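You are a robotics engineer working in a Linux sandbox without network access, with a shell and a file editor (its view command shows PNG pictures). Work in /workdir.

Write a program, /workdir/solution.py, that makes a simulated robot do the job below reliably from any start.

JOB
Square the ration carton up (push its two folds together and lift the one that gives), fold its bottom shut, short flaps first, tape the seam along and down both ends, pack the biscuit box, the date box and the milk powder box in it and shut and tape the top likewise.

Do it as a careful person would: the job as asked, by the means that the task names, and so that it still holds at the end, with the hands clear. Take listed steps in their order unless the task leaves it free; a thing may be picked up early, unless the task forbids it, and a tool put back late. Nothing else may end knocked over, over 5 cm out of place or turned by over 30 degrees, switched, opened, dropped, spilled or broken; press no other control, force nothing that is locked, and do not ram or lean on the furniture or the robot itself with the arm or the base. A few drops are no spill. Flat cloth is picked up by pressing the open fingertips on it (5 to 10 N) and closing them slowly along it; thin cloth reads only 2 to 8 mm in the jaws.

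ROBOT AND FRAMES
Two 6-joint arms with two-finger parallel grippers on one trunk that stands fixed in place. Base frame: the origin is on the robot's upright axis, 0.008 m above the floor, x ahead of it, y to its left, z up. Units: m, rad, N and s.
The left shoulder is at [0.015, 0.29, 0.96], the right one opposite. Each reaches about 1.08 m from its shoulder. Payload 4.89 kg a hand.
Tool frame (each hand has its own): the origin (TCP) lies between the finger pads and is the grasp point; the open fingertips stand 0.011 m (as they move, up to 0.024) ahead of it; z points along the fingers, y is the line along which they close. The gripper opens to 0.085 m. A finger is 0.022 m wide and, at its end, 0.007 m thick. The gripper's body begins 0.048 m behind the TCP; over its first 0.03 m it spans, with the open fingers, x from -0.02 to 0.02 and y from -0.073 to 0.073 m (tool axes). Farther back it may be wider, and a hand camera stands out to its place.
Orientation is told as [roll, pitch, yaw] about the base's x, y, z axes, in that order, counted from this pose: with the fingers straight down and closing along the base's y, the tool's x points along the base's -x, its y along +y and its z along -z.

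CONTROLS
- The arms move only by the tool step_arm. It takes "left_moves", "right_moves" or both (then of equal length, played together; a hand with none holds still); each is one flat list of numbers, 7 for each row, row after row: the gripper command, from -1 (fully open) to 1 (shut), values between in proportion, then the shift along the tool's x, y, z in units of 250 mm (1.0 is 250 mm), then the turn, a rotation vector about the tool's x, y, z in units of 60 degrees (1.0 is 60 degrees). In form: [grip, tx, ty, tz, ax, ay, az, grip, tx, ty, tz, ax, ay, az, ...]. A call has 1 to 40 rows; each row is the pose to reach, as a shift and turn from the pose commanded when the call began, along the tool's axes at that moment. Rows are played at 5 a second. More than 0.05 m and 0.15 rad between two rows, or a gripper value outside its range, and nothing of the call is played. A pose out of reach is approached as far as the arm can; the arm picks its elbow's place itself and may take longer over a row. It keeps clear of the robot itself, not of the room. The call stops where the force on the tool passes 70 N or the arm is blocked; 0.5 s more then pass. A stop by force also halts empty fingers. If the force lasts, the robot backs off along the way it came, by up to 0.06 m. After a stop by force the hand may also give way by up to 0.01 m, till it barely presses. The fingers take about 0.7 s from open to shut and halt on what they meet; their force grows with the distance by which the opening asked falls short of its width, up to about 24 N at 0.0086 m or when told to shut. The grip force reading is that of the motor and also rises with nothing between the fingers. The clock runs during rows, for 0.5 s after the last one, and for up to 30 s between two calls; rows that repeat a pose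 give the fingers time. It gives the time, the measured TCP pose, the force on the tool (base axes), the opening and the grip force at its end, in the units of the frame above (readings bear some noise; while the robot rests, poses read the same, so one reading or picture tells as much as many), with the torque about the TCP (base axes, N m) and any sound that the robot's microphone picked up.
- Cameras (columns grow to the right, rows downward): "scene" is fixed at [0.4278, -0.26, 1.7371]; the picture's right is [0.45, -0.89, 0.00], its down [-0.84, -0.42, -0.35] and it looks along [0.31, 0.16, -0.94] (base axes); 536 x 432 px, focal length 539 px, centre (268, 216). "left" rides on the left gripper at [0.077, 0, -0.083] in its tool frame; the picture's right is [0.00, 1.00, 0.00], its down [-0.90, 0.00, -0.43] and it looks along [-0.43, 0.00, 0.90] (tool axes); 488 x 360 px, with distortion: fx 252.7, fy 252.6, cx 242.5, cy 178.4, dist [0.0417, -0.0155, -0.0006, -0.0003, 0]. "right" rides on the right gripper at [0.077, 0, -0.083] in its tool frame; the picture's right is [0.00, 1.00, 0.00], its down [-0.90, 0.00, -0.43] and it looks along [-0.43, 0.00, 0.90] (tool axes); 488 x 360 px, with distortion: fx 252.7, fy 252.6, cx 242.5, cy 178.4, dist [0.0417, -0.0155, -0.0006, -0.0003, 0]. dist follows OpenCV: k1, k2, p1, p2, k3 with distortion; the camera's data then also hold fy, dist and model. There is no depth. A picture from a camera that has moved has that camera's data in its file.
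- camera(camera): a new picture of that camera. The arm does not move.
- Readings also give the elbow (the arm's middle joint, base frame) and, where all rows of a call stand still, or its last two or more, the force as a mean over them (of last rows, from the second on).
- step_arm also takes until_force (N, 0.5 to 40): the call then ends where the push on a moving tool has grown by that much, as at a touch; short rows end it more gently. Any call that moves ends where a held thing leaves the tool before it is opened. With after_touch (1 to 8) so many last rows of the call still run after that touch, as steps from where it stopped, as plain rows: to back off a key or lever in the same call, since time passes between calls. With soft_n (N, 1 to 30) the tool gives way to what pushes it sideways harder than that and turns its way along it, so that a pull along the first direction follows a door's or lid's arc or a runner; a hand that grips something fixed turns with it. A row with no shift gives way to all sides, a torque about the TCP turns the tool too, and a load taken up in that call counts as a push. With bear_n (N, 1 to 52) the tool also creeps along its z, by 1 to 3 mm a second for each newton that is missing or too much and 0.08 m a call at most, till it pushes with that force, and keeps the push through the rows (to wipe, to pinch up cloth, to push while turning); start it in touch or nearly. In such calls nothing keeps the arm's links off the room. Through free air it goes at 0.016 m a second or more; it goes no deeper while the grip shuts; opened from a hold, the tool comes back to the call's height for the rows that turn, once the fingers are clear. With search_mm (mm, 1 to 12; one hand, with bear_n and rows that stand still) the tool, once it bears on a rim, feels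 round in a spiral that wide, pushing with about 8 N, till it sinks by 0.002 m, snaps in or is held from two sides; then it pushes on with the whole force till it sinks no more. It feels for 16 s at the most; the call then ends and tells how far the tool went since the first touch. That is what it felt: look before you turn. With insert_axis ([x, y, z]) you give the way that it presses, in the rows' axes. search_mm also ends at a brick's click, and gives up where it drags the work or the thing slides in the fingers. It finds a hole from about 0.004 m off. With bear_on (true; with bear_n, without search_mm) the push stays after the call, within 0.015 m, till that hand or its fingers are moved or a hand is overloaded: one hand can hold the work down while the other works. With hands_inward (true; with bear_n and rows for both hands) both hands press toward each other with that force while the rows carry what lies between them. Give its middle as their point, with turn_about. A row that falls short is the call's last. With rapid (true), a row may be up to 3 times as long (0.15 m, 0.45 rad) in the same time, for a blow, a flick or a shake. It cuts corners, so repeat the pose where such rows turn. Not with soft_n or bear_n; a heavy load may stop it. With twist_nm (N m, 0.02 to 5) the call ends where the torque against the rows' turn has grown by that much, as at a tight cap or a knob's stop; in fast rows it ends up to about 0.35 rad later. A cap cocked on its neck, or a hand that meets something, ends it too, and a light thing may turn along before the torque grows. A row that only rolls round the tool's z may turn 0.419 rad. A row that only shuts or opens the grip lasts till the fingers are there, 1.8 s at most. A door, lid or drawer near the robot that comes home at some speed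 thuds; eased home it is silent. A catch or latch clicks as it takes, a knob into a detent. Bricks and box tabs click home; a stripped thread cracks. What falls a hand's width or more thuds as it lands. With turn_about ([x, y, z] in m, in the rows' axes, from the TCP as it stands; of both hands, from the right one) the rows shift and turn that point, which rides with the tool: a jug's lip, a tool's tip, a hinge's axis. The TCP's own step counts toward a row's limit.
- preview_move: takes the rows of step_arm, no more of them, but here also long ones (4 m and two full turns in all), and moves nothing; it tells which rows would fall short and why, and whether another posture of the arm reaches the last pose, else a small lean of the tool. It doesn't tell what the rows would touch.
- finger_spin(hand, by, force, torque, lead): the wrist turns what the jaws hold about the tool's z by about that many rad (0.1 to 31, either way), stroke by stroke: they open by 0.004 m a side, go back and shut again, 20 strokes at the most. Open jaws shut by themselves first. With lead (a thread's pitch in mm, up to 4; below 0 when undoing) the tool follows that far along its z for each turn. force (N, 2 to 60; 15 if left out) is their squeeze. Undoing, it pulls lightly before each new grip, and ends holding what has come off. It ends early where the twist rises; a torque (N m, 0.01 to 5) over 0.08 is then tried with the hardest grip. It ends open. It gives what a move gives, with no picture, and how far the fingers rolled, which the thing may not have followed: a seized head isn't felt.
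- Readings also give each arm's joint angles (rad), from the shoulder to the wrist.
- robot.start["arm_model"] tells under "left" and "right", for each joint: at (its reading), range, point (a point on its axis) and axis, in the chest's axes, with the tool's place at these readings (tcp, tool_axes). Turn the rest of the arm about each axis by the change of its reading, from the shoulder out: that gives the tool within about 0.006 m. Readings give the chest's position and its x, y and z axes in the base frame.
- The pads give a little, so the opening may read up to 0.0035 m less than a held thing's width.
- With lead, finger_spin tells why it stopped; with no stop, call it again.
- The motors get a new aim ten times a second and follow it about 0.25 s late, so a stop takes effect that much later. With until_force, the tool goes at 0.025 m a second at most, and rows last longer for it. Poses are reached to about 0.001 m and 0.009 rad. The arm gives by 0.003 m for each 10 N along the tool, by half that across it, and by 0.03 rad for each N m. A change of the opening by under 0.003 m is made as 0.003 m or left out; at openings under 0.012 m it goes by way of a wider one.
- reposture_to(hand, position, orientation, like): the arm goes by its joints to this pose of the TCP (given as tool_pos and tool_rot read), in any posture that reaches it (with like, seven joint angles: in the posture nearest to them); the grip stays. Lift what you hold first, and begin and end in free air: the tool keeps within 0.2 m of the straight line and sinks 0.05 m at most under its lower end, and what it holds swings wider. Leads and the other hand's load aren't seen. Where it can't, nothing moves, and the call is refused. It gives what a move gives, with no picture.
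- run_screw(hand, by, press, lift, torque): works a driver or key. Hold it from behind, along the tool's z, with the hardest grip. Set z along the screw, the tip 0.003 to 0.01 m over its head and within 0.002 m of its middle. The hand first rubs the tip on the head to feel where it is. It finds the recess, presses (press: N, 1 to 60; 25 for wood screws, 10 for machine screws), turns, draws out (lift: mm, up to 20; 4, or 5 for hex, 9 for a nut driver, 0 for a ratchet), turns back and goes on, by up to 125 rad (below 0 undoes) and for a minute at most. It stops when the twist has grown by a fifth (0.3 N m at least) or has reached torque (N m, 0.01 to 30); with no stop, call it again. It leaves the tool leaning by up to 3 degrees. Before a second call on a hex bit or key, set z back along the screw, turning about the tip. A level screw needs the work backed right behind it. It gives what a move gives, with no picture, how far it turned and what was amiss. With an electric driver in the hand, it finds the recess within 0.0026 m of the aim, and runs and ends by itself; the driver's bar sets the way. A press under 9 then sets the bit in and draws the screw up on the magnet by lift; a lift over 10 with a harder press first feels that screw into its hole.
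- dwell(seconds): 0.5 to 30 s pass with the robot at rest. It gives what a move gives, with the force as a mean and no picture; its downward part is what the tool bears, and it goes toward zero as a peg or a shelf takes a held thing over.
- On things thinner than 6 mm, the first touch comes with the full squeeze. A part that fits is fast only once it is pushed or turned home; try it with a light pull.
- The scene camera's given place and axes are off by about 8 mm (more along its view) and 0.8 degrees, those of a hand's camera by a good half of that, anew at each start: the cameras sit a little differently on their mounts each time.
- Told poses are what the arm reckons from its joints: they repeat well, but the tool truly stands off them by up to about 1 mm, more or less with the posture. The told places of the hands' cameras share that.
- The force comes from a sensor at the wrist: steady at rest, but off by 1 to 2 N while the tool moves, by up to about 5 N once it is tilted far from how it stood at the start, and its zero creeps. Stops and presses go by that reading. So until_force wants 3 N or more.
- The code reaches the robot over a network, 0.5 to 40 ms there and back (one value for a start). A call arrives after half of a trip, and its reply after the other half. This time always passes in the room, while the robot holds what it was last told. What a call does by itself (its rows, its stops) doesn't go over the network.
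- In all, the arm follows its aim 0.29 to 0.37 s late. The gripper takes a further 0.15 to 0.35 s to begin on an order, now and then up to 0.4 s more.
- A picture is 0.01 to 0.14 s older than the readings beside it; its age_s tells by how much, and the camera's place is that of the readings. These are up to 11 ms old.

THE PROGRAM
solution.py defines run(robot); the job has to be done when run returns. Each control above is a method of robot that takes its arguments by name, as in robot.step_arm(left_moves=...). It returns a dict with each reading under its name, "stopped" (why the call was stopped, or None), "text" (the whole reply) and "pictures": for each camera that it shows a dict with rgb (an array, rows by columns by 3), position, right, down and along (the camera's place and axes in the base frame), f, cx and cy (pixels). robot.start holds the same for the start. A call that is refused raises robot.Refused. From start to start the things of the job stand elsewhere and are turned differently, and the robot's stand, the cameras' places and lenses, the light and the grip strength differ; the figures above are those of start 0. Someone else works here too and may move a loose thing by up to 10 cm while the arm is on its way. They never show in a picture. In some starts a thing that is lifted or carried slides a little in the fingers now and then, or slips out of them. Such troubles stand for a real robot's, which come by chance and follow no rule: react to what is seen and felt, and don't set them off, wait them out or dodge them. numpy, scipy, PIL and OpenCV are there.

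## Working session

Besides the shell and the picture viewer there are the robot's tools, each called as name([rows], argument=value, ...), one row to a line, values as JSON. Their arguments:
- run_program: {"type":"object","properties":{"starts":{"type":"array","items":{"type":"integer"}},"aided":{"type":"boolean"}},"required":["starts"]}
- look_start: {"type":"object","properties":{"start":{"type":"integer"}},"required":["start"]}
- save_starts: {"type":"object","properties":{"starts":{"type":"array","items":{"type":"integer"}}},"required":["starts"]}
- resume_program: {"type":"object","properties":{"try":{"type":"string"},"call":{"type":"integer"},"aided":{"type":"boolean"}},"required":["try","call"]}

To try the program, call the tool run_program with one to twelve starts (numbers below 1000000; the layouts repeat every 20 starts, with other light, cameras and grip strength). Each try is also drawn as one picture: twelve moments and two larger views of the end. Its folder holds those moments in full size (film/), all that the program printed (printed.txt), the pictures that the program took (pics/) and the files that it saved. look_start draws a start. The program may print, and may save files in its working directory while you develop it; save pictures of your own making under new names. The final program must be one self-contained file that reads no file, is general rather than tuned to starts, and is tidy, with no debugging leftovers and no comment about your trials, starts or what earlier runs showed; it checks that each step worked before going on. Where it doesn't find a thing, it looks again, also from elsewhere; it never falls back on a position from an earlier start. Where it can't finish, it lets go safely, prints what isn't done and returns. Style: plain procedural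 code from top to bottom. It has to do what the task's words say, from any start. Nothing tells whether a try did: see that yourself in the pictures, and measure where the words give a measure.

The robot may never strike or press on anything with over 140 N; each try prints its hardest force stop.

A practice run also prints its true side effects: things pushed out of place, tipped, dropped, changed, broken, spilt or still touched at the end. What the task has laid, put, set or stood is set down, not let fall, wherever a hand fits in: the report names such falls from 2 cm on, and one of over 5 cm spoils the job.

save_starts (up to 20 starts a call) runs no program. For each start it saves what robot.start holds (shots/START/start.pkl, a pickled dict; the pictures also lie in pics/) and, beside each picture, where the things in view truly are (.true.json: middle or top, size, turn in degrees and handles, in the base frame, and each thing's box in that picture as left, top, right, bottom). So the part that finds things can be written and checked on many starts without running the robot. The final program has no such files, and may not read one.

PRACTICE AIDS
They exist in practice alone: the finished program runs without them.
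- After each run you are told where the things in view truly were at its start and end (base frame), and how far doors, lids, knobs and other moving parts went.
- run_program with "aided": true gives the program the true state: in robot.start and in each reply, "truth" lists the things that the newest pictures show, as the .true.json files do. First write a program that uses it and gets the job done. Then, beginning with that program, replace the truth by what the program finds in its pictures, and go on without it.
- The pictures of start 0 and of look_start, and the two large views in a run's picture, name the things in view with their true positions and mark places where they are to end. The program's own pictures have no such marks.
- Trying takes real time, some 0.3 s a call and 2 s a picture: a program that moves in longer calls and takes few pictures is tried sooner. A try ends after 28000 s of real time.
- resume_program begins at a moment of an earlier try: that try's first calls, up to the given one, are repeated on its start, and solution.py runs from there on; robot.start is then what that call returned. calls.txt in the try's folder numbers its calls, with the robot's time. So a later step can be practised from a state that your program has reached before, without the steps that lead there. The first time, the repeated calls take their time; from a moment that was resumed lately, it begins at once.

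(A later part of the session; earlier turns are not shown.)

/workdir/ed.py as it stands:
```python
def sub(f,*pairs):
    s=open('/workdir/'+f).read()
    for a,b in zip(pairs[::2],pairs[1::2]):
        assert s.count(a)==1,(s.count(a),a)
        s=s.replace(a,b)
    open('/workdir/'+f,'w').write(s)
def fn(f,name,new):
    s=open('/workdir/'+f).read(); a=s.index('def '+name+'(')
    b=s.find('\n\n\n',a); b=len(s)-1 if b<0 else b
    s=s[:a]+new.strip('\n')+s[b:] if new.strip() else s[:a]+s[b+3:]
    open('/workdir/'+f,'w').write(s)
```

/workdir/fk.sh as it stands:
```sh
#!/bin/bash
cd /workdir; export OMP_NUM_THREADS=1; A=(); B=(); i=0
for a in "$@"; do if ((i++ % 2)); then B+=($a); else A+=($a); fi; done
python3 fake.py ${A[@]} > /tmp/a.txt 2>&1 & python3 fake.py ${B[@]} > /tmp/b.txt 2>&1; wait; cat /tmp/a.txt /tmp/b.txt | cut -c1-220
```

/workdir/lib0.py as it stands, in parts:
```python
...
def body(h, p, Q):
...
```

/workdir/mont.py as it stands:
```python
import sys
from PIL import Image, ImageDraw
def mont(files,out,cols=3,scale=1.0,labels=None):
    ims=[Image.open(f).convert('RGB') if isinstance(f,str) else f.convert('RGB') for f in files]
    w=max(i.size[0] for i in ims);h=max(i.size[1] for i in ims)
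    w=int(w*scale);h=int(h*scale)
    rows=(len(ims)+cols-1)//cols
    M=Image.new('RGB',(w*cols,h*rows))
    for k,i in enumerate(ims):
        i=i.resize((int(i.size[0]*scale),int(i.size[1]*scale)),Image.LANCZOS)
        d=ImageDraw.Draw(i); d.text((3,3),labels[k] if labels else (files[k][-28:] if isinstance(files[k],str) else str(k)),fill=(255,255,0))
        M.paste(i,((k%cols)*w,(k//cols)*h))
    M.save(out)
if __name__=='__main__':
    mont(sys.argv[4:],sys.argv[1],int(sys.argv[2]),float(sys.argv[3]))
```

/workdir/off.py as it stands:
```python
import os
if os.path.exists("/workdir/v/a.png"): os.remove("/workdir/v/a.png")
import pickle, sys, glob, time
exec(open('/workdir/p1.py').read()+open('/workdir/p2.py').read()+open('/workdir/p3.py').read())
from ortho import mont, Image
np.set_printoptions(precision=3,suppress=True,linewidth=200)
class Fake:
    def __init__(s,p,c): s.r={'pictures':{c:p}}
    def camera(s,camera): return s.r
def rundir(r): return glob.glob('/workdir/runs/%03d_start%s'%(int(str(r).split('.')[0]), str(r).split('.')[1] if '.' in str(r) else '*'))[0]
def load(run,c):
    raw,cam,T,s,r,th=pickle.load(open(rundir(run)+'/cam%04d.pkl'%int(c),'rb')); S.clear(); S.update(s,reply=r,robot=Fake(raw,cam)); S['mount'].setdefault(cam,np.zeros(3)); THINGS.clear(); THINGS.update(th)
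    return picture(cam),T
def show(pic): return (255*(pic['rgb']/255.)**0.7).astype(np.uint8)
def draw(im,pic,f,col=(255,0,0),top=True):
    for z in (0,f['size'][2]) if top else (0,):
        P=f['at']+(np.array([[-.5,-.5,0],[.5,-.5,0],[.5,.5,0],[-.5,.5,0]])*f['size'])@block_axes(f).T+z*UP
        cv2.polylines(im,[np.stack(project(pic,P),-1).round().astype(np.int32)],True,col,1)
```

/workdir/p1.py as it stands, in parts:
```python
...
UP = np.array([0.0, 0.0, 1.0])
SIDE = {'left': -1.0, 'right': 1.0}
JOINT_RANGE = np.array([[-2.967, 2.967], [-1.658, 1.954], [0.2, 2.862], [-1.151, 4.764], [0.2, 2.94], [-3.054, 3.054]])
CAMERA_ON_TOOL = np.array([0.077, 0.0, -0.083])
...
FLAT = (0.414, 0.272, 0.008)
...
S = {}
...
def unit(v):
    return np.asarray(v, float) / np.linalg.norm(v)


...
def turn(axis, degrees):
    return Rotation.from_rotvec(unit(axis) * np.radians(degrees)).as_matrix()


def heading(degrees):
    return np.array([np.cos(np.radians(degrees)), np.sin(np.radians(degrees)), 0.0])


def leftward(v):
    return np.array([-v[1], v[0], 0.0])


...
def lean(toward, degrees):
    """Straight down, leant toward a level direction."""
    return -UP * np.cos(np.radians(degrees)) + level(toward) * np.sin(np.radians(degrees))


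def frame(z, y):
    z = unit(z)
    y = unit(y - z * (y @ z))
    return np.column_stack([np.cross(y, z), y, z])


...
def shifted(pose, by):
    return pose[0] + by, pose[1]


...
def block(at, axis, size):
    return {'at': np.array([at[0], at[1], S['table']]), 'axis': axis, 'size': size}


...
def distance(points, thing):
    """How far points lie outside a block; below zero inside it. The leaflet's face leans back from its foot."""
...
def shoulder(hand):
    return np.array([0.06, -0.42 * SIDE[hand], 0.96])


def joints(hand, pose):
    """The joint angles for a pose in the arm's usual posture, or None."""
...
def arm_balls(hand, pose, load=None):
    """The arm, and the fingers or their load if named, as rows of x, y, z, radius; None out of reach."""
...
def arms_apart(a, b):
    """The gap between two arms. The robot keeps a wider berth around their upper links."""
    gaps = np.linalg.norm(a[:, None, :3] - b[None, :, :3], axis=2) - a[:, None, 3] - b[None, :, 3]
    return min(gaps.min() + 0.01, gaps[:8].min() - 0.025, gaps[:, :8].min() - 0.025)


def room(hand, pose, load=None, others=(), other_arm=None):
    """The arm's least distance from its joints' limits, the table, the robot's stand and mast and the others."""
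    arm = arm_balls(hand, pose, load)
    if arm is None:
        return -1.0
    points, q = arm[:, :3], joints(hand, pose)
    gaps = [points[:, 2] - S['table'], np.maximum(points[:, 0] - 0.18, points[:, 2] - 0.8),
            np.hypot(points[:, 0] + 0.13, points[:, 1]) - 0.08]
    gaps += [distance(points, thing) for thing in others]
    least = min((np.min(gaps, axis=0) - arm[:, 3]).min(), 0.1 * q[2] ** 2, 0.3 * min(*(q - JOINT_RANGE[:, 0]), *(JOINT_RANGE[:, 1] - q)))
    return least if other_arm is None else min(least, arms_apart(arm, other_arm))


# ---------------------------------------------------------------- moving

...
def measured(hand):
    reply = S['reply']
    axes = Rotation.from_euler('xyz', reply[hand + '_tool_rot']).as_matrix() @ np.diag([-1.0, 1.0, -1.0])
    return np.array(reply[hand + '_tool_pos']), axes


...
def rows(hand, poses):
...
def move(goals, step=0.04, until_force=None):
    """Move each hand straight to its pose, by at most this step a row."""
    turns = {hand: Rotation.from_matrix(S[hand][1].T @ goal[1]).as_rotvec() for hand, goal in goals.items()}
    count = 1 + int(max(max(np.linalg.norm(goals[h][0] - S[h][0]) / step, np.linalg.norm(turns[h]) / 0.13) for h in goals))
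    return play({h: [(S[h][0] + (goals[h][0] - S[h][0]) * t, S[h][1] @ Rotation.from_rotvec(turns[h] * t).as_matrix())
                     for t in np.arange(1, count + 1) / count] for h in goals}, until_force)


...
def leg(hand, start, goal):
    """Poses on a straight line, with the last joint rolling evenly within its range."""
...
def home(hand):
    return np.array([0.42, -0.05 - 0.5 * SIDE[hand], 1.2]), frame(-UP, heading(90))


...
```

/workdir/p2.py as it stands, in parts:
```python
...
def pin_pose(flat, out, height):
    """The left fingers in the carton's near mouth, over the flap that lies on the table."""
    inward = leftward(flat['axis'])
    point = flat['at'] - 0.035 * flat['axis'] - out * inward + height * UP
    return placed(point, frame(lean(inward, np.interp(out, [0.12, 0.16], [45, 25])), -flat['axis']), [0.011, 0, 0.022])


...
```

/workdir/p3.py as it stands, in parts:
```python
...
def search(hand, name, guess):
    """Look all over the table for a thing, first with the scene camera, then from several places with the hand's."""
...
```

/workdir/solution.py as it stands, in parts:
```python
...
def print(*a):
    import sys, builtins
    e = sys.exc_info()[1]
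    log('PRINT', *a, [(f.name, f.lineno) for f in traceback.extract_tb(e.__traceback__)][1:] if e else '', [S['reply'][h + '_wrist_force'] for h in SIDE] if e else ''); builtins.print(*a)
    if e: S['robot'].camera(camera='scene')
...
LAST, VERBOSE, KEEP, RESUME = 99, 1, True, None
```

```bash
cd /workdir && cat > probe.py <<'EOF'

import pickle
def run(robot):
    S.update(robot=robot, reply=robot.start, table=0.74, heard=[], cast={}, zero={}, slant=48,
             mount=dict.fromkeys(['scene', *SIDE], np.zeros(3)), opening=dict.fromkeys(SIDE, 0.085), load=dict.fromkeys(SIDE))
    S.update({hand: measured(hand) for hand in SIDE})
    move({hand: home(hand) for hand in SIDE})
    g = np.random.default_rng(1); out = []
    while len(out) < 500:
        hand = g.choice(list(SIDE))
        toward = heading(g.uniform(-70, 70)); tilt = g.uniform(0, 60)
        axes = frame(lean(toward, tilt), turn(UP, g.choice([0, 0, 90, -90, 45, -45])) @ leftward(toward))
        end = np.array([g.uniform(0.15, 0.3), -SIDE[hand] * g.uniform(-0.15, 0.7), g.uniform(0.74, 1.05)])
        way = heading(g.uniform(-25, 25))
        line = [(end + way * d, axes) for d in np.arange(0.45, 0, -0.01)]
        def ok(p):
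            q = joints(hand, p)
            return q is not None and min(*(q - JOINT_RANGE[:, 0]), *(JOINT_RANGE[:, 1] - q)) > 0.0
        n = 0
        while n < len(line) and ok(line[n]): n += 1
        line = line[max(n - 25, 0):n]
        if len(line) < 15: continue
        first = leg(hand, S[hand], line[0])
        if not first: continue
        first = [first[int(i)] for i in np.linspace(0, len(first) - 1, 12)]
        try: r = robot.preview_move(**{hand + '_moves': rows(hand, first + line)})
        except robot.Refused as e: print('refused', e); continue
        out.append((str(hand), first + line, r['text']))
        if len(out) < 4: print(r['text'][:700], [k for k in r])
    pickle.dump(out, open('probe.pkl', 'wb'))
EOF
cat p1.py probe.py > solution.py; grep -B2 -A8 "taped (0.01" runs/043_start0/log.txt | cut -c1-150 | head -40; grep -A8 "0.112, 0) " runs/042_start5/log.txt | cut -c1-150 | tail -12
```

```text
 271 press right 6.6/6 went -0.2 calls 8 [ 0.486 -0.017  1.119]
 272    ['heard: rip'] [0.5, 0.5, 2.5]
--
 286 taped (-0.01, 0) (0.112, 0) rip rip rip rip rip rip calls 31
 292    ['heard: rip'] [-4.4, 1.5, -5.5]
 292 press right 5.0/6 went 5.4 calls 3 [0.193 0.033 1.047]
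 293    ['heard: rip'] [-5.1, 2.1, -5.5]
 293 press right 5.8/6 went 0.0 calls 0 [0.193 0.032 1.026]
 294    ['heard: rip'] [-4.5, 2.0, -4.1]
 294 press right 5.2/6 went 0.0 calls 0 [0.193 0.033 1.004]
 294 taped (0.124, -0.008) (0.124, -0.052) rip rip rip calls 6
 295    ['heard: snap'] [-0.4, 1.5, -6.3]
```

run_program(starts=[0], aided=true)

```text
start 0: the program ran to its end; ended at 14 s after 501 calls; force stops 0; side effects: none; picture: runs/045_start0/film.png
truly, at the start (base frame, m): ration carton middle [0.697, -0.189, 0.734], turned -49.0 degrees; biscuit box middle [0.494, 0.052, 0.75], turned -106.0 degrees; ration carton inside top [0.663, -0.219, 0.82], turned -49.0 degrees; date box middle [0.733, 0.071, 0.748], turned -52.0 degrees; milk powder box middle [0.613, 0.162, 0.752], turned -49.0 degrees; ration carton back bottom flap middle [0.738, -0.379, 0.744], turned to 0.0 degrees (shut 90.0, open 0.0); ration carton front bottom flap middle [0.626, -0.251, 0.734], turned to 0.0 degrees (shut 90.0, open 0.0); ration carton left bottom flap middle [0.606, -0.222, 0.741], turned to 0.0 degrees (shut 90.0, open 0.0); ration carton back wall middle [0.808, -0.317, 0.744], turned to 178.0 degrees (shut 90.0, open 0.0); ration carton left wall middle [0.674, -0.163, 0.741], turned to 2.0 degrees (shut 90.0, open 0.0); ration carton left top flap middle [0.741, -0.104, 0.741], turned to 0.0 degrees (shut 90.0, open 0.0); ration carton front top flap middle [0.767, -0.127, 0.734], turned to 0.0 degrees (shut 90.0, open 0.0); ration carton back top flap middle [0.879, -0.255, 0.744], turned to 0.0 degrees (shut 90.0, open 0.0)
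truly, at the end (base frame, m): ration carton middle [0.697, -0.189, 0.734], turned -49.0 degrees; biscuit box middle [0.494, 0.052, 0.75], turned -106.0 degrees; ration carton inside top [0.663, -0.219, 0.82], turned -49.0 degrees; date box middle [0.733, 0.071, 0.748], turned -52.0 degrees; milk powder box middle [0.613, 0.162, 0.752], turned -49.0 degrees
truly, parts that move: ration carton back bottom flap turns from 90 (shut) to 0 (open) degrees: 0 at the start, 0 to 0 on the way, 0 at the end; ration carton front bottom flap turns from 90 (shut) to 0 (open) degrees: 0 at the start, 0 to 0 on the way, 0 at the end; ration carton left bottom flap turns from 90 (shut) to 0 (open) degrees: 0 at the start, 0 to 0 on the way, 0 at the end; ration carton back wall turns from 90 (shut) to 0 (open) degrees: 178 at the start, 178 to 178 on the way, 178 at the end; ration carton left wall turns from 90 (shut) to 0 (open) degrees: 2 at the start, 2 to 2 on the way, 2 at the end; ration carton left top flap turns from 90 (shut) to 0 (open) degrees: 0 at the start, 0 to 0 on the way, 0 at the end; ration carton front top flap turns from 90 (shut) to 0 (open) degrees: 0 at the start, 0 to 0 on the way, 0 at the end; ration carton back top flap turns from 90 (shut) to 0 (open) degrees: 0 at the start, 0 to 0 on the way, 0 at the end
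every row is in reach ['stopped', 'text', 'every row is in reach', 'truth', 'pictures']
every row is in reach ['stopped', 'text', 'every row is in reach', 'truth', 'pictures']
every row is in reach ['stopped', 'text', 'every row is in reach', 'truth', 'pictures']
```

```bash
cd /workdir && cat > t20.py <<'EOF'
from off import *
import collections
S['table']=0.74
out=pickle.load(open('runs/045_start0/probe.pkl','rb'))
c=collections.Counter()
for i,(h,P,t) in enumerate(out):
    why=re.findall(r'row (\d+): ([^;)]*)',t)
    c[why[0][1] if why else t[:40]]+=1
print(c)
print([t for h,P,t in out if 'body' in t][:3])
EOF
python3 t20.py
```

```text
Counter({'every row is in reach': 254, "the arm would meet the robot's body": 228, 'the arm would meet the other arm': 13, 'joint 6 at its end (1 is at the shoulder': 5})
["left hand would fall short: row 37 (row 37: the arm would meet the robot's body; short by 0.012 m and 0.0 rad; no clear posture reaches the last pose from here; it does with the tool turned by [-0.14, 0.0, -0.227] rad about the base axes)", "right hand would fall short: row 33, 34, 35, 36, 37 (row 33: the arm would meet the robot's body; short by 0.011 m and 0.0 rad; no clear posture reaches the last pose from here; it does with the tool turned by [-0.471, 0.209, 0.0] rad about the base axes)", "left hand would fall short: row 34, 35, 36, 37 (row 34: the arm would meet the robot's body; short by 0.008 m and 0.0 rad; no clear posture reaches the last pose from here; it does with the tool turned by [0.14, 0.209, 0.0] rad about the base axes)"]
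```

```bash
cd /workdir && cat > t20.py <<'EOF'
from off import *
S['table']=0.0
out=pickle.load(open('runs/045_start0/probe.pkl','rb'))
B=[];F=[]
for i,(h,P,t) in enumerate(out):
    m=re.search(r'\(row (\d+): ([^;]*); short by ([\d.]+) m',t)
    if not m:
        if 'every' in t: F+=[(h,p) for p in P]
        continue
    r=int(m.group(1))-1
    F+=[(h,p) for p in P[:max(r-1,0)]]
    if 'body' in m.group(2) and r>12:
        way=unit(P[r-1][0]-P[r][0]); B.append((h,shifted(P[r],way*float(m.group(3)))))
pickle.dump((B,F),open('v/body.pkl','wb'))
print(len(B),len(F))
rowsx=[]
for h,p in B:
    q=joints(h,p); a=arm_balls(h,p,'fingers'); w=p[0]-0.242*p[1][:,2]; s=np.array([1,-SIDE[h],1])
    rowsx.append((room(h,p,'fingers'),h,w*s,a[16,:3]*s,a[20,:3]*s,q,(np.maximum(a[:,0]-0.18,a[:,2]-0.8)-a[:,3]).min()))
for r in sorted(rowsx,key=lambda r:r[2][1])[::3]: print('%.3f %5s wrist %s forearm %s w2 %s q %s stand %.3f'%(r[0],r[1],r[2].round(2),r[3].round(2),r[4].round(2),r[5].round(1),r[6]))
print(np.sort([room(h,p,'fingers') for h,p in F[::3]])[:30])
EOF
python3 t20.py
```

```text
227 16891
-0.007 right wrist [ 0.15 -0.14  0.93] forearm [ 0.24 -0.02  0.99] w2 [ 0.12 -0.07  0.99] q [1.2 0.6 1.9 1.9 2.2 0.9] stand -0.007
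-0.008  left wrist [ 0.08 -0.07  0.96] forearm [0.18 0.07 0.94] w2 [0.05 0.02 0.94] q [1.2 0.6 2.2 3.  2.4 2.9] stand -0.008
-0.006  left wrist [ 0.17 -0.06  0.89] forearm [0.25 0.09 0.93] w2 [0.13 0.02 0.93] q [1.1 0.6 2.2 2.4 2.4 1.6] stand -0.006
-0.012  left wrist [ 0.22 -0.04  0.98] forearm [0.28 0.12 0.98] w2 [0.17 0.04 0.98] q [1.  0.5 2.2 2.7 1.6 0.2] stand -0.012
-0.015 right wrist [ 0.14 -0.04  0.98] forearm [0.23 0.09 0.91] w2 [0.11 0.03 0.91] q [1.1 0.7 2.2 3.6 1.8 0.3] stand -0.015
-0.004  left wrist [ 0.01 -0.    1.09] forearm [0.12 0.12 1.09] w2 [-0.01  0.1   1.09] q [ 1.4  0.1  2.3  2.5  2.4 -0.1] stand 0.078
-0.013 right wrist [0.09 0.03 0.97] forearm [0.18 0.16 0.93] w2 [0.06 0.11 0.93] q [1.1 0.6 2.4 3.5 2.2 2.4] stand -0.013
0.017  left wrist [0.23 0.15 0.94] forearm [0.25 0.29 0.86] w2 [0.17 0.18 0.86] q [0.6 0.8 2.5 4.2 1.6 0.6] stand 0.017
-0.011  left wrist [0.23 0.16 0.99] forearm [0.21 0.33 0.99] w2 [0.14 0.21 0.99] q [ 0.5  0.2  2.7  3.   1.6 -0.4] stand -0.011
0.024 right wrist [0.16 0.18 1.08] forearm [0.16 0.35 1.04] w2 [0.08 0.24 1.04] q [ 0.6 -0.2  2.8  3.   1.8  2. ] stand 0.031
-0.010 right wrist [0.22 0.19 1.  ] forearm [0.19 0.35 0.98] w2 [0.13 0.23 0.98] q [ 0.5  0.3  2.8  3.2  1.4 -1.4] stand -0.010
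0.024  left wrist [0.2  0.19 1.03] forearm [0.19 0.35 0.97] w2 [0.13 0.23 0.97] q [0.5 0.3 2.8 3.7 1.5 1.5] stand 0.058
0.025  left wrist [0.2  0.21 1.08] forearm [0.16 0.37 1.06] w2 [0.11 0.25 1.06] q [ 0.4 -0.3  2.8  2.7  2.1  1.2] stand 0.072
0.021 right wrist [0.2  0.21 1.03] forearm [0.19 0.36 0.96] w2 [0.14 0.24 0.96] q [ 0.4  0.4  2.8  4.1  1.7 -1.4] stand 0.103
0.022 right wrist [0.21 0.22 1.02] forearm [0.2  0.37 0.95] w2 [0.15 0.24 0.95] q [ 0.4  0.5  2.8  4.2  1.1 -0.4] stand 0.056
0.022  left wrist [0.23 0.23 1.  ] forearm [0.2  0.38 0.93] w2 [0.16 0.25 0.93] q [0.3 0.6 2.8 4.1 1.6 0. ] stand 0.078
0.025  left wrist [0.28 0.24 0.98] forearm [0.21 0.39 0.95] w2 [0.18 0.26 0.95] q [ 0.2  0.5  2.8  3.6  1.4 -0.5] stand 0.067
0.026 right wrist [0.23 0.25 1.11] forearm [0.17 0.4  1.07] w2 [0.14 0.27 1.07] q [ 0.2 -0.4  2.8  2.9  1.1 -0.7] stand 0.100
0.026 right wrist [0.25 0.26 1.08] forearm [0.2 0.4 1. ] w2 [0.18 0.27 1.  ] q [0.1 0.1 2.8 3.7 1.6 1.6] stand 0.105
0.023 right wrist [0.24 0.26 1.  ] forearm [0.2  0.4  0.92] w2 [0.18 0.27 0.92] q [ 0.1  0.7  2.8  4.5  1.8 -0.4] stand 0.073
0.024  left wrist [0.27 0.27 1.06] forearm [0.2  0.41 0.99] w2 [0.19 0.28 0.99] q [0.1 0.2 2.8 3.7 1.2 1.2] stand 0.105
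0.023  left wrist [0.28 0.28 0.98] forearm [0.2  0.41 0.92] w2 [0.2  0.28 0.92] q [0.  0.7 2.8 4.1 2.1 2.2] stand 0.070
0.026  left wrist [0.31 0.29 1.  ] forearm [0.21 0.42 0.98] w2 [0.21 0.29 0.98] q [ 0.   0.3  2.8  3.3  1.3 -1.6] stand 0.099
0.026 right wrist [0.25 0.29 1.12] forearm [0.17 0.42 1.07] w2 [0.17 0.29 1.07] q [-0.  -0.4  2.8  3.   1.5 -0.1] stand 0.105
0.056  left wrist [0.17 0.29 1.19] forearm [0.07 0.42 1.15] w2 [0.07 0.29 1.15] q [-0.1 -1.1  2.7  1.9  1.6  0.1] stand 0.105
0.026  left wrist [0.29 0.3  1.08] forearm [0.2  0.43 1.03] w2 [0.2  0.29 1.03] q [-0.1 -0.   2.8  3.3  1.4  0.4] stand 0.105
0.024 right wrist [0.3  0.3  1.04] forearm [0.2  0.43 1.02] w2 [0.21 0.3  1.02] q [-0.1 -0.   2.8  3.   1.9  1.7] stand 0.089
0.023 right wrist [0.3  0.31 1.06] forearm [0.19 0.43 1.03] w2 [0.2  0.3  1.03] q [-0.1 -0.1  2.8  3.   1.2 -2.5] stand 0.105
0.023  left wrist [0.31 0.31 1.02] forearm [0.2  0.43 1.02] w2 [0.21 0.3  1.02] q [-0.1  0.   2.8  2.8  1.5 -1.2] stand 0.072
0.034  left wrist [0.22 0.32 1.14] forearm [0.1  0.43 1.12] w2 [0.13 0.3  1.12] q [-0.2 -0.9  2.8  2.1  1.1 -0.3] stand 0.103
0.028  left wrist [0.3  0.32 0.95] forearm [0.22 0.44 0.87] w2 [0.24 0.31 0.87] q [-0.1  0.9  2.7  4.4  1.2  0.3] stand 0.028
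0.024  left wrist [0.29 0.32 1.08] forearm [0.18 0.44 1.05] w2 [0.2  0.31 1.05] q [-0.2 -0.2  2.8  2.9  0.7 -1.7] stand 0.105
0.029 right wrist [0.24 0.34 1.14] forearm [0.11 0.44 1.11] w2 [0.15 0.31 1.11] q [-0.3 -0.8  2.8  2.4  1.1 -0.8] stand 0.105
0.041 right wrist [0.3  0.34 0.97] forearm [0.21 0.46 0.89] w2 [0.24 0.33 0.89] q [-0.2  0.8  2.7  4.5  1.1 -0.8] stand 0.042
0.026  left wrist [0.27 0.34 1.13] forearm [0.15 0.45 1.08] w2 [0.19 0.32 1.08] q [-0.3 -0.5  2.8  2.8  1.5 -0.1] stand 0.105
0.024 right wrist [0.32 0.35 1.01] forearm [0.21 0.46 0.96] w2 [0.24 0.33 0.96] q [-0.3  0.4  2.8  3.8  1.7  0.2] stand 0.105
-0.000  left wrist [0.23 0.36 1.16] forearm [0.08 0.43 1.13] w2 [0.15 0.31 1.13] q [-0.5 -1.   2.7  2.   1.4 -0.5] stand 0.105
0.021  left wrist [0.33 0.36 1.02] forearm [0.19 0.46 1.01] w2 [0.23 0.33 1.01] q [-0.3  0.1  2.8  2.9  1.5 -1.3] stand 0.097
0.026  left wrist [0.34 0.37 0.98] forearm [0.2  0.47 0.96] w2 [0.25 0.34 0.96] q [-0.3  0.4  2.8  3.4  0.6 -1.3] stand 0.105
0.035  left wrist [0.33 0.38 0.94] forearm [0.21 0.48 0.88] w2 [0.26 0.35 0.88] q [-0.4  0.9  2.7  4.2  1.8 -1.3] stand 0.035
0.023  left wrist [0.33 0.39 1.05] forearm [0.19 0.47 1.02] w2 [0.24 0.35 1.02] q [-0.4  0.   2.8  3.1  0.6 -1.2] stand 0.105
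-0.030  left wrist [0.25 0.39 1.22] forearm [0.09 0.44 1.19] w2 [0.17 0.34 1.19] q [-0.6 -1.   2.6  1.9  1.6  1. ] stand 0.105
0.020  left wrist [0.3  0.4  1.06] forearm [0.19 0.49 0.97] w2 [0.25 0.37 0.97] q [-0.5  0.3  2.8  4.1  1.7  0.1] stand 0.105
-0.026 right wrist [0.26 0.4  1.17] forearm [0.1  0.45 1.16] w2 [0.18 0.34 1.16] q [-0.6 -0.9  2.6  1.8  1.6 -0.1] stand 0.105
0.021  left wrist [0.31 0.41 1.02] forearm [0.19 0.49 0.94] w2 [0.25 0.38 0.94] q [-0.5  0.5  2.8  4.2  1.  -0.4] stand 0.093
0.028 right wrist [0.26 0.41 1.17] forearm [0.12 0.47 1.09] w2 [0.21 0.37 1.09] q [-0.7 -0.6  2.8  3.   1.  -0.4] stand 0.105
-0.029  left wrist [0.27 0.42 1.18] forearm [0.1  0.46 1.16] w2 [0.19 0.36 1.16] q [-0.7 -0.9  2.6  2.   1.7  1.2] stand 0.105
0.027  left wrist [0.29 0.43 1.09] forearm [0.13 0.47 1.08] w2 [0.21 0.37 1.08] q [-0.6 -0.5  2.8  2.3  1.5 -0.5] stand 0.098
0.026 right wrist [0.34 0.43 1.01] forearm [0.19 0.5  0.99] w2 [0.26 0.38 0.99] q [-0.5  0.2  2.8  3.3  1.1 -1. ] stand 0.105
0.020  left wrist [0.31 0.43 1.03] forearm [0.18 0.5  0.95] w2 [0.26 0.4  0.95] q [-0.6  0.4  2.8  4.2  1.  -0.4] stand 0.105
0.021 right wrist [0.31 0.44 1.05] forearm [0.18 0.5  0.97] w2 [0.26 0.4  0.97] q [-0.6  0.3  2.8  3.9  1.4  1.4] stand 0.105
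-0.012  left wrist [0.25 0.45 1.16] forearm [0.09 0.46 1.12] w2 [0.19 0.38 1.12] q [-0.9 -0.9  2.7  2.3  1.2  0.9] stand 0.105
0.021  left wrist [0.32 0.46 0.99] forearm [0.17 0.51 0.94] w2 [0.26 0.4  0.94] q [-0.7  0.5  2.8  3.9  1.5  1.5] stand 0.093
-0.016 right wrist [0.26 0.46 1.26] forearm [0.1  0.47 1.26] w2 [0.2  0.38 1.26] q [-0.9 -0.9  2.4  1.5  1.5 -0.1] stand 0.105
0.024 right wrist [0.33 0.47 1.02] forearm [0.16 0.51 1.02] w2 [0.25 0.4  1.02] q [-0.7 -0.   2.8  2.7  1.5 -0.8] stand 0.052
-0.004 right wrist [0.25 0.48 1.19] forearm [0.08 0.46 1.19] w2 [0.2  0.39 1.19] q [-1.  -1.   2.6  1.7  1.5 -0.8] stand 0.105
0.028  left wrist [0.24 0.48 1.18] forearm [0.09 0.48 1.1 ] w2 [0.21 0.42 1.1 ] q [-1.1 -0.7  2.8  2.9  1.5 -1.6] stand 0.105
0.026  left wrist [0.29 0.48 1.08] forearm [0.12 0.49 1.08] w2 [0.22 0.41 1.08] q [-0.9 -0.5  2.8  2.3  1.4 -1.3] stand 0.086
0.023 right wrist [0.31 0.5  0.98] forearm [0.15 0.53 0.92] w2 [0.25 0.44 0.92] q [-0.9  0.7  2.8  4.1  1.5 -0.8] stand 0.074
0.002 right wrist [0.23 0.51 1.17] forearm [0.07 0.46 1.15] w2 [0.2  0.42 1.15] q [-1.2 -0.9  2.7  2.   1.4 -2.1] stand 0.105
0.043 right wrist [0.26 0.52 1.16] forearm [0.1  0.5  1.19] w2 [0.22 0.44 1.19] q [-1.1 -0.8  2.5  1.5  1.1 -2.2] stand 0.105
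0.026  left wrist [0.3  0.53 1.04] forearm [0.13 0.52 1.04] w2 [0.24 0.45 1.04] q [-1.  -0.2  2.8  2.6  1.5 -1.9] stand 0.070
0.023  left wrist [0.31 0.54 1.  ] forearm [0.14 0.54 0.99] w2 [0.25 0.46 0.99] q [-1.   0.2  2.8  3.   1.6  0.5] stand 0.065
0.043 right wrist [0.22 0.55 1.14] forearm [0.07 0.48 1.16] w2 [0.2  0.46 1.16] q [-1.4 -0.9  2.6  1.6  1.2 -2.7] stand 0.091
0.026  left wrist [0.27 0.56 1.06] forearm [0.11 0.53 1.06] w2 [0.23 0.47 1.06] q [-1.1 -0.3  2.8  2.6  1.5  0.2] stand 0.053
0.050 right wrist [0.26 0.57 1.03] forearm [0.11 0.54 1.09] w2 [0.23 0.49 1.09] q [-1.2 -0.4  2.7  1.7  1.1 -2.6] stand 0.075
0.036 right wrist [0.2  0.57 1.09] forearm [0.06 0.48 1.11] w2 [0.2  0.48 1.11] q [-1.5 -0.8  2.7  1.7  1.  -2.6] stand 0.100
0.105 right wrist [0.15 0.58 1.25] forearm [0.05 0.44 1.25] w2 [0.18 0.48 1.25] q [-1.9 -1.   2.4  1.4  1.4 -1.6] stand 0.105
0.026 right wrist [0.29 0.59 1.  ] forearm [0.12 0.56 0.97] w2 [0.25 0.5  0.97] q [-1.1  0.3  2.8  3.3  1.1 -1.1] stand 0.102
0.025 right wrist [0.28 0.59 0.99] forearm [0.11 0.55 1.01] w2 [0.24 0.5  1.01] q [-1.2  0.1  2.8  2.7  1.2 -2.8] stand 0.073
0.026  left wrist [0.22 0.6  1.09] forearm [0.08 0.52 1.07] w2 [0.21 0.5  1.07] q [-1.4 -0.4  2.8  2.6  0.9  0.4] stand 0.098
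0.037  left wrist [0.27 0.62 0.9 ] forearm [0.11 0.57 0.9 ] w2 [0.24 0.52 0.9 ] q [-1.2  0.8  2.7  3.6  0.7  0. ] stand 0.051
0.025  left wrist [0.25 0.63 0.97] forearm [0.09 0.57 0.94] w2 [0.22 0.54 0.94] q [-1.3  0.5  2.8  3.6  1.2  0.7] stand 0.058
0.026 right wrist [0.21 0.64 1.05] forearm [0.07 0.56 1.01] w2 [0.21 0.55 1.01] q [-1.5  0.1  2.8  3.3  1.  -2.5] stand 0.083
0.014  left wrist [0.04 0.66 0.99] forearm [-0.01  0.52  1.06] w2 [0.09 0.6  1.06] q [-2.2 -0.3  2.8  1.9  1.1 -2. ] stand 0.014
0.044  left wrist [0.16 0.67 1.09] forearm [0.04 0.56 1.14] w2 [0.17 0.58 1.14] q [-1.7 -0.5  2.6  1.6  1.3 -1.2] stand 0.044
[-0.034 -0.034 -0.02  -0.019 -0.017 -0.016 -0.016 -0.016 -0.012 -0.012 -0.009 -0.008 -0.008 -0.008 -0.007 -0.007 -0.007 -0.007 -0.007 -0.007 -0.005 -0.005 -0.004 -0.004 -0.004 -0.003 -0.003 -0.003
 -0.003 -0.002]
```

```bash
cd /workdir && cat > t21.py <<'EOF'
from off import *
S['table']=0.0
B,F=pickle.load(open('v/body.pkl','rb'))
print(np.sort([joints(h,p)[2] for h,p in B])[::-4])
print(np.sort([joints(h,p)[2] for h,p in F])[::-1][:20])
JOINT_RANGE[2,1]=2.765
def own(h,p):
    a=arm_balls(h,p,'fingers'); u,w=a[:8],a[21:]
    return (np.linalg.norm(u[:,None,:3]-w[None,:,:3],axis=2)-u[:,None,3]-w[None,:,3]).min()
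def own2(h,p):
    a=arm_balls(h,p,'fingers'); u,w=a[8:16],a[24:]
    return (np.linalg.norm(u[:,None,:3]-w[None,:,:3],axis=2)-u[:,None,3]-w[None,:,3]).min()
for h,p in B:
    if room(h,p,'fingers')>0.003:
        q=joints(h,p); a=arm_balls(h,p,'fingers'); w=p[0]-0.242*p[1][:,2]; s=np.array([1,-SIDE[h],1])
        print('%.3f %5s tcp %s wrist %s w2 %s q %s stand %.3f own %.3f %.3f'%(room(h,p,'fingers'),h,(p[0]*s).round(2),(w*s).round(2),(a[20,:3]*s).round(2),q.round(2),(np.maximum(a[:,0]-0.18,a[:,2]-0.8)-a[:,3]).min(),own(h,p),own2(h,p)))
print(np.sort([own(h,p) for h,p in F[::2]])[:400:10])
print(np.sort([own2(h,p) for h,p in F[::2]])[:400:10])
S['table']=0.731
flat=block([0.465,0.06],heading(-102),FLAT)
for z in (0.012,0.005,0): 
    p=pin_pose(flat,0.12,z); print(joints('left',p),room('left',p),own('left',p))
EOF
python3 t21.py
```

```text
[2.797 2.791 2.79  2.788 2.787 2.786 2.786 2.785 2.784 2.784 2.783 2.783 2.782 2.78  2.779 2.778 2.778 2.777 2.777 2.776 2.776 2.775 2.775 2.775 2.774 2.774 2.774 2.773 2.773 2.772 2.771 2.77  2.767
 2.765 2.747 2.738 2.726 2.713 2.707 2.698 2.675 2.656 2.637 2.627 2.618 2.605 2.579 2.528 2.501 2.467 2.422 2.392 2.374 2.253 2.204 2.182 2.09 ]
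[2.777 2.776 2.776 2.776 2.774 2.774 2.772 2.771 2.769 2.769 2.768 2.768 2.768 2.768 2.768 2.768 2.767 2.767 2.766 2.766]
0.007 right tcp [0.32 0.37 0.98] wrist [0.27 0.48 1.19] w2 [0.21 0.4  1.22] q [-0.95 -0.85  2.48  1.34  1.11 -2.17] stand 0.105 own 0.038 0.153
0.021 right tcp [0.33 0.41 0.86] wrist [0.26 0.57 1.03] w2 [0.23 0.49 1.09] q [-1.19 -0.36  2.69  1.69  1.06 -2.56] stand 0.075 own 0.039 0.162
0.015  left tcp [0.44 0.49 0.75] wrist [0.33 0.38 0.94] w2 [0.26 0.35 0.88] q [-0.38  0.86  2.71  4.21  1.79 -1.28] stand 0.035 own 0.051 0.084
0.017  left tcp [0.51 0.36 0.8 ] wrist [0.33 0.47 0.92] w2 [0.26 0.41 0.87] q [-0.68  0.91  2.71  4.12  0.62 -1.45] stand 0.026 own 0.069 0.145
0.103 right tcp [0.19 0.59 1.01] wrist [0.15 0.58 1.25] w2 [0.18 0.48 1.25] q [-1.88 -1.02  2.42  1.4   1.39 -1.61] stand 0.105 own 0.032 0.139
0.003  left tcp [0.27 0.37 0.92] wrist [0.24 0.37 1.16] w2 [0.16 0.32 1.15] q [-0.51 -0.98  2.67  1.78  1.5  -0.64] stand 0.100 own 0.028 0.141
0.016  left tcp [0.32 0.53 0.86] wrist [0.17 0.64 1.03] w2 [0.18 0.56 1.09] q [-1.67 -0.4   2.71  1.67  0.99 -1.92] stand 0.052 own 0.037 0.164
0.020  left tcp [0.49 0.27 0.8 ] wrist [0.3  0.32 0.95] w2 [0.24 0.31 0.87] q [-0.14  0.89  2.7   4.44  1.25  0.29] stand 0.028 own 0.033 0.112
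0.010 right tcp [0.31 0.39 0.91] wrist [0.26 0.48 1.14] w2 [0.21 0.4  1.16] q [-0.96 -0.84  2.64  1.59  1.21 -1.38] stand 0.105 own 0.031 0.153
0.049 right tcp [0.23 0.55 0.93] wrist [0.22 0.56 1.17] w2 [0.2  0.46 1.18] q [-1.42 -0.87  2.59  1.69  1.52 -2.12] stand 0.105 own 0.042 0.138
0.004  left tcp [0.29 0.23 0.93] wrist [0.22 0.32 1.14] w2 [0.13 0.3  1.12] q [-0.21 -0.92  2.75  2.07  1.14 -0.32] stand 0.103 own 0.037 0.161
0.016  left tcp [0.28 0.29 0.92] wrist [0.23 0.32 1.15] w2 [0.14 0.3  1.13] q [-0.2  -0.89  2.71  2.01  1.41  0.07] stand 0.088 own 0.033 0.149
0.039  left tcp [0.23 0.29 0.92] wrist [0.23 0.29 1.16] w2 [0.13 0.29 1.16] q [-0.02 -0.85  2.63  1.8   1.59 -0.09] stand 0.097 own 0.023 0.137
0.044  left tcp [0.23 0.55 0.89] wrist [0.16 0.67 1.09] w2 [0.17 0.58 1.14] q [-1.72 -0.47  2.58  1.56  1.35 -1.22] stand 0.044 own 0.034 0.145
0.018  left tcp [0.44 0.67 0.8 ] wrist [0.27 0.58 0.95] w2 [0.25 0.52 0.88] q [-1.17  0.85  2.7   4.32  1.03 -0.5 ] stand 0.035 own 0.044 0.127
0.043 right tcp [0.26 0.37 0.93] wrist [0.24 0.35 1.18] w2 [0.15 0.31 1.17] q [-0.38 -0.94  2.62  1.77  1.61  1.96] stand 0.105 own 0.042 0.135
0.044 right tcp [0.22 0.28 0.92] wrist [0.21 0.28 1.17] w2 [0.11 0.28 1.16] q [ 0.06 -0.86  2.62  1.77  1.59  1.68] stand 0.103 own 0.040 0.136
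0.018  left tcp [0.48 0.25 0.78] wrist [0.3  0.3  0.94] w2 [0.23 0.29 0.86] q [-0.05  0.93  2.68  4.45  1.35 -0.77] stand 0.018 own 0.036 0.106
0.038  left tcp [0.34 0.36 0.93] wrist [0.27 0.49 1.12] w2 [0.22 0.41 1.16] q [-1.   -0.78  2.63  1.49  0.97 -2.81] stand 0.105 own 0.036 0.162
0.012 right tcp [0.49 0.28 0.83] wrist [0.3  0.34 0.97] w2 [0.24 0.33 0.89] q [-0.24  0.83  2.73  4.45  1.12 -0.85] stand 0.042 own 0.026 0.119
0.077  left tcp [0.33 0.43 0.95] wrist [0.27 0.57 1.13] w2 [0.23 0.49 1.18] q [-1.18 -0.61  2.51  1.38  1.07 -2.44] stand 0.105 own 0.037 0.156
0.032  left tcp [0.31 0.62 0.97] wrist [0.11 0.59 1.1 ] w2 [0.15 0.52 1.16] q [-2.15 -0.99  2.66  1.06  0.72 -2.32] stand 0.105 own 0.033 0.164
0.089 right tcp [0.2  0.65 1.  ] wrist [0.05 0.6  1.18] w2 [0.12 0.54 1.23] q [-2.48 -1.01  2.47  0.98  0.99 -0.76] stand 0.105 own 0.021 0.151
0.038 right tcp [0.31 0.5  0.92] wrist [0.22 0.55 1.14] w2 [0.2  0.46 1.16] q [-1.37 -0.85  2.64  1.63  1.16 -2.67] stand 0.091 own 0.038 0.156
0.008  left tcp [0.45 0.56 0.75] wrist [0.27 0.62 0.9 ] w2 [0.24 0.52 0.9 ] q [-1.24  0.79  2.74  3.55  0.67  0.04] stand 0.051 own 0.115 0.158
0.105  left tcp [0.3  0.51 0.97] wrist [0.21 0.65 1.15] w2 [0.2  0.57 1.21] q [-1.52 -0.55  2.4   1.23  1.16 -2.64] stand 0.105 own 0.030 0.148
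0.027  left tcp [0.25 0.31 0.96] wrist [0.17 0.29 1.19] w2 [0.07 0.29 1.15] q [-0.05 -1.14  2.67  1.9   1.62  0.11] stand 0.105 own 0.024 0.136
0.008 right tcp [0.35 0.1  0.77] wrist [0.24 0.23 0.95] w2 [0.17 0.25 0.89] q [0.28 0.85 2.74 4.24 1.2  0.19] stand 0.041 own 0.043 0.121
0.076  left tcp [0.27 0.61 0.98] wrist [0.1  0.62 1.16] w2 [0.15 0.54 1.21] q [-2.07 -0.87  2.51  1.2   0.96 -1.62] stand 0.105 own 0.024 0.157
0.010  left tcp [0.37 0.35 0.78] wrist [0.24 0.21 0.93] w2 [0.16 0.24 0.88] q [ 0.34  0.87  2.73  4.08  2.38 -0.62] stand 0.037 own 0.065 0.042
0.006 right tcp [0.33 0.53 0.9 ] wrist [0.2  0.57 1.09] w2 [0.2  0.48 1.11] q [-1.55 -0.8   2.74  1.73  0.98 -2.63] stand 0.100 own 0.044 0.165
0.045 right tcp [0.36 0.49 0.98] wrist [0.19 0.54 1.14] w2 [0.19 0.44 1.17] q [-1.64 -1.11  2.61  1.17  0.78 -2.03] stand 0.105 own 0.030 0.164
0.105 right tcp [0.31 0.52 1.04] wrist [0.14 0.61 1.18] w2 [0.16 0.54 1.25] q [-1.85 -0.79  2.39  0.83  0.97 -2.61] stand 0.105 own 0.035 0.148
0.089 right tcp [0.34 0.45 0.96] wrist [0.24 0.63 1.1 ] w2 [0.23 0.56 1.17] q [-1.37 -0.44  2.47  1.21  0.99 -2.67] stand 0.105 own 0.036 0.156
0.017  left tcp [0.38 0.04 0.79] wrist [0.23 0.15 0.94] w2 [0.17 0.18 0.86] q [0.6  0.84 2.53 4.25 1.59 0.58] stand 0.017 own 0.090 0.097
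0.086 right tcp [0.23 0.62 1.  ] wrist [0.04 0.69 1.14] w2 [0.07 0.64 1.21] q [-2.18 -0.49  2.38  1.    1.07 -2.77] stand 0.105 own 0.030 0.147
0.009  left tcp [0.39 0.14 0.84] wrist [0.2  0.22 0.97] w2 [0.15 0.24 0.89] q [ 0.39  0.85  2.74  4.59  1.58 -0.49] stand 0.040 own 0.010 0.082
0.020 right tcp [0.47 0.5  0.79] wrist [0.32 0.4  0.95] w2 [0.26 0.37 0.87] q [-0.46  0.89  2.7   4.46  1.69  0.1 ] stand 0.028 own 0.030 0.083
0.105 right tcp [0.19 0.52 1.05] wrist [0.15 0.58 1.28] w2 [0.18 0.49 1.31] q [-1.86 -0.96  2.26  1.01  1.48 -2.08] stand 0.105 own 0.022 0.124
0.101  left tcp [0.34 0.47 1.02] wrist [0.19 0.59 1.16] w2 [0.19 0.52 1.23] q [-1.59 -0.77  2.43  0.93  0.94 -2.56] stand 0.105 own 0.037 0.152
0.006 right tcp [0.47 0.29 0.76] wrist [0.29 0.29 0.93] w2 [0.23 0.29 0.85] q [-0.    0.98  2.66  4.47  1.56 -0.6 ] stand 0.006 own 0.039 0.091
0.043 right tcp [0.33 0.42 0.96] wrist [0.26 0.52 1.16] w2 [0.22 0.44 1.19] q [-1.1  -0.77  2.53  1.46  1.11 -2.16] stand 0.105 own 0.040 0.156
[0.022 0.038 0.045 0.048 0.051 0.053 0.056 0.058 0.06  0.062 0.064 0.066 0.067 0.07  0.072 0.073 0.074 0.076 0.078 0.079 0.081 0.082 0.083 0.084 0.086 0.087 0.09  0.091 0.092 0.092 0.094 0.095 0.096
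 0.098 0.098 0.1   0.1   0.101 0.102 0.103]
[0.041 0.057 0.063 0.067 0.07  0.072 0.073 0.074 0.074 0.075 0.076 0.077 0.078 0.078 0.079 0.079 0.08  0.081 0.081 0.082 0.083 0.083 0.084 0.084 0.084 0.085 0.085 0.086 0.086 0.086 0.087 0.087 0.087
 0.087 0.087 0.088 0.088 0.088 0.088 0.089]
[0.663 0.862 2.646 4.24  1.886 0.332] 0.01957716446627535 0.06426343210856213
[0.663 0.894 2.637 4.263 1.886 0.332] 0.012577164466275343 0.06388783755030798
[0.663 0.916 2.631 4.28  1.886 0.332] 0.007577164466275339 0.063777251282419
```

```bash
cd /workdir && cat > mk.sh <<'EOF'
#!/bin/bash
# mk.sh LAST VERBOSE [run.start step]
cd /workdir; cat p1.py p2.py p3.py dev.py > solution.py
R=None
if [ -n "$3" ]; then d=$(printf "runs/%03d_start%s" ${3%.*} ${3#*.}); f=$d/state$(printf %02d $4).pkl; R="'$(base64 -w0 $f)'"; python3 -c "import pickle;print('$d resume at call',pickle.load(open('$f','rb'))[1])"; fi
echo "LAST, VERBOSE, KEEP, RESUME = $1, $2, True, $R" >> solution.py
python3 -m py_compile solution.py
EOF
cat > e.py <<'EOF'
from ed import *
sub('p1.py','[0.2, 2.862]','[0.2, 2.85]')
fn('p1.py','room','''
def room(hand, pose, load=None, others=(), other_arm=None):
    """The arm's least distance from its joints' limits, itself, the table, the robot's stand and mast and the others."""
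    arm = arm_balls(hand, pose, load)
    if arm is None:
        return -1.0
    points, q = arm[:, :3], joints(hand, pose)
    gaps = [points[:, 2] - S['table'], np.maximum(points[:, 0] - 0.18, points[:, 2] - 0.82),
            np.hypot(points[:, 0] + 0.13, points[:, 1]) - 0.08, *(distance(points, thing) for thing in others)]
    from_pillar = np.linalg.norm(np.maximum(points[16] - shoulder(hand), [-1, -1, 0])) - 0.157
    least = min((np.min(gaps, axis=0) - arm[:, 3]).min(), from_pillar, arms_apart(arm[:8], arm[21:31]) - 0.017,
                0.1 * q[2] ** 2, 0.3 * min(*(q - JOINT_RANGE[:, 0]), *(JOINT_RANGE[:, 1] - q)))
    return least if other_arm is None else min(least, arms_apart(arm, other_arm))
''')
EOF
python3 e.py; cat > t21.py <<'EOF'
from off import *
S['table']=0.0
B,F=pickle.load(open('v/body.pkl','rb'))
print(np.sort([room(h,p,'fingers') for h,p in B])[::-5])
print(np.sort([room(h,p,'fingers') for h,p in F[::2]])[:300:10])
EOF
python3 t21.py; time ./fk.sh 4 7 18 13 11 0
```

```text
[ 0.024  0.002 -0.    -0.001 -0.002 -0.003 -0.003 -0.003 -0.004 -0.004 -0.004 -0.004 -0.004 -0.004 -0.005 -0.005 -0.005 -0.005 -0.005 -0.006 -0.006 -0.006 -0.006 -0.007 -0.007 -0.007 -0.008 -0.008
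 -0.008 -0.009 -0.009 -0.01  -0.01  -0.011 -0.011 -0.012 -0.012 -0.013 -0.014 -0.015 -0.016 -0.018 -0.022 -0.026 -0.028 -0.032]
[-0.054 -0.027 -0.02  -0.016 -0.014 -0.013 -0.01  -0.007 -0.005 -0.005 -0.004 -0.003 -0.003 -0.001 -0.001  0.     0.001  0.001  0.002  0.003  0.003  0.004  0.004  0.005  0.005  0.005  0.006  0.006
  0.006  0.007]
4 {'s': '[ 0.51 -0.09] -84 m0.023', 'gun': (48, 8), 'c': '[ 0.52 -0.02] 142 m0.025', 'parks': 3} t=841 cpu=13
18 {'s': '[ 0.49 -0.08] -90 m0.027', 'gun': (28, -8), 'c': '[0.53 0.01] 160 m0.026', 'parks': 2} t=800 cpu=5
   go right [ 0.478 -0.512  0.852] [ 0.902 -0.119  1.168] [-0.417  0.409  2.693  3.848  1.774 -2.927] None 0.027598775279804727 -1.0 [True, True, True]
   !! no clear way for the right hand [('tape_seam', 1222), ('go', 65), ('go', 364), ('require', 49), ('require', 214)]
11 {'s': '[ 0.71 -0.21] -93 m0.021', 'gun': (44, -4), 'c': '[ 0.7  -0.09] 174 m0.019', 'parks': 3} t=451 cpu=20
7 {'s': '[ 0.49 -0.12] -93 m0.025', 'gun': (16, 0), 'c': '[0.57 0.05] 180 m0.009', 'parks': 2} t=840 cpu=17 
      leaflet (0.001, 'tip_carton:1116/tip_over:1098')
13 {'s': '[0.46 0.05] -104 m0.018', 'gun': (48, 0), 'c': '[ 0.45 -0.03] 138 m0.003', 'parks': 3} t=855 cpu=15 
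      leaflet (-0.0, 'tip_carton:1116/tip_over:1097')
0 {'s': '[ 0.69 -0.09] -78 m0.025', 'gun': (48, 0), 'c': '[0.53 0.01] 160 m0.026', 'parks': 3} t=853 cpu=8
real	0m40.262s
user	1m18.072s
sys	0m0.078s
```

```bash
cd /workdir && cat t18.py; python3 mont.py v/a.png 3 1 v/plan13.png v/plan7.png v/plan11.png v/plan4.png v/plan18.png v/plan0.png
```

```text
from off import *
import off
S.update(table=0.74,load={})
def why(f,poses,lim=0.02):
    o=[]
    for i,(l,r,ld) in enumerate(poses(f)):
        A={'left':arm_balls('left',l),'right':arm_balls('right',r,ld)}
        for (h,a),p in zip(A.items(),(l,r)):
            if a is None: o.append('%d:%s q=%s'%(i,h[0],None if joints(h,p) is None else joints(h,p).round(2))); continue
            for n,g in [(n,distance(a[:,:3],THINGS[n])) for n in ('leaflet','tape gun')]+[('stand',np.maximum(a[:,0]-0.18,a[:,2]-0.8)),('table',a[:,2]-S['table'])]:
                g=g-a[:,3]
                if g.min()<lim: o.append('%d:%s%d-%s %.3f'%(i,h[0],g.argmin(),n[:4],g.min()))
        if all(a is not None for a in A.values()) and arms_apart(*A.values())<lim:
            a,b=A.values(); g=np.linalg.norm(a[:, None, :3] - b[None, :, :3], axis=2) - a[:, None, 3] - b[None, :, 3]
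            o.append('%d:l%d-r%d %.3f'%(i,*np.unravel_index(g.argmin(),g.shape),arms_apart(a,b)))
    P=footprint(f)
    return 'edge %.3f leaf %.3f '%(-distance(P,S['table top']).max(),distance(P,THINGS['leaflet']).min())+'; '.join(o)
def use(s):
    T,tb=pickle.load(open(f'v/things{s}.pkl','rb')); THINGS.clear(); THINGS.update(T); S['table top']=tb; S['table']=T['leaflet']['at'][2]
if __name__=='__main__':
  use(13)
  for x,y,a in ((0.45,-0.05,140),(0.45,-0.1,140),(0.44,-0.15,150),(0.42,-0.2,170),(0.45,0.03,140),(0.47,0.07,150),(0.47,0.1,160),(0.5,0.13,160),(0.57,0.15,160),(0.57,0.19,160),(0.6,0.19,160),(0.6,0.19,150),(0.62,0.17,170)):
    print(x,y,a,why(block([x,y],heading(a),BOTTOM_OPEN),closing_poses))
```

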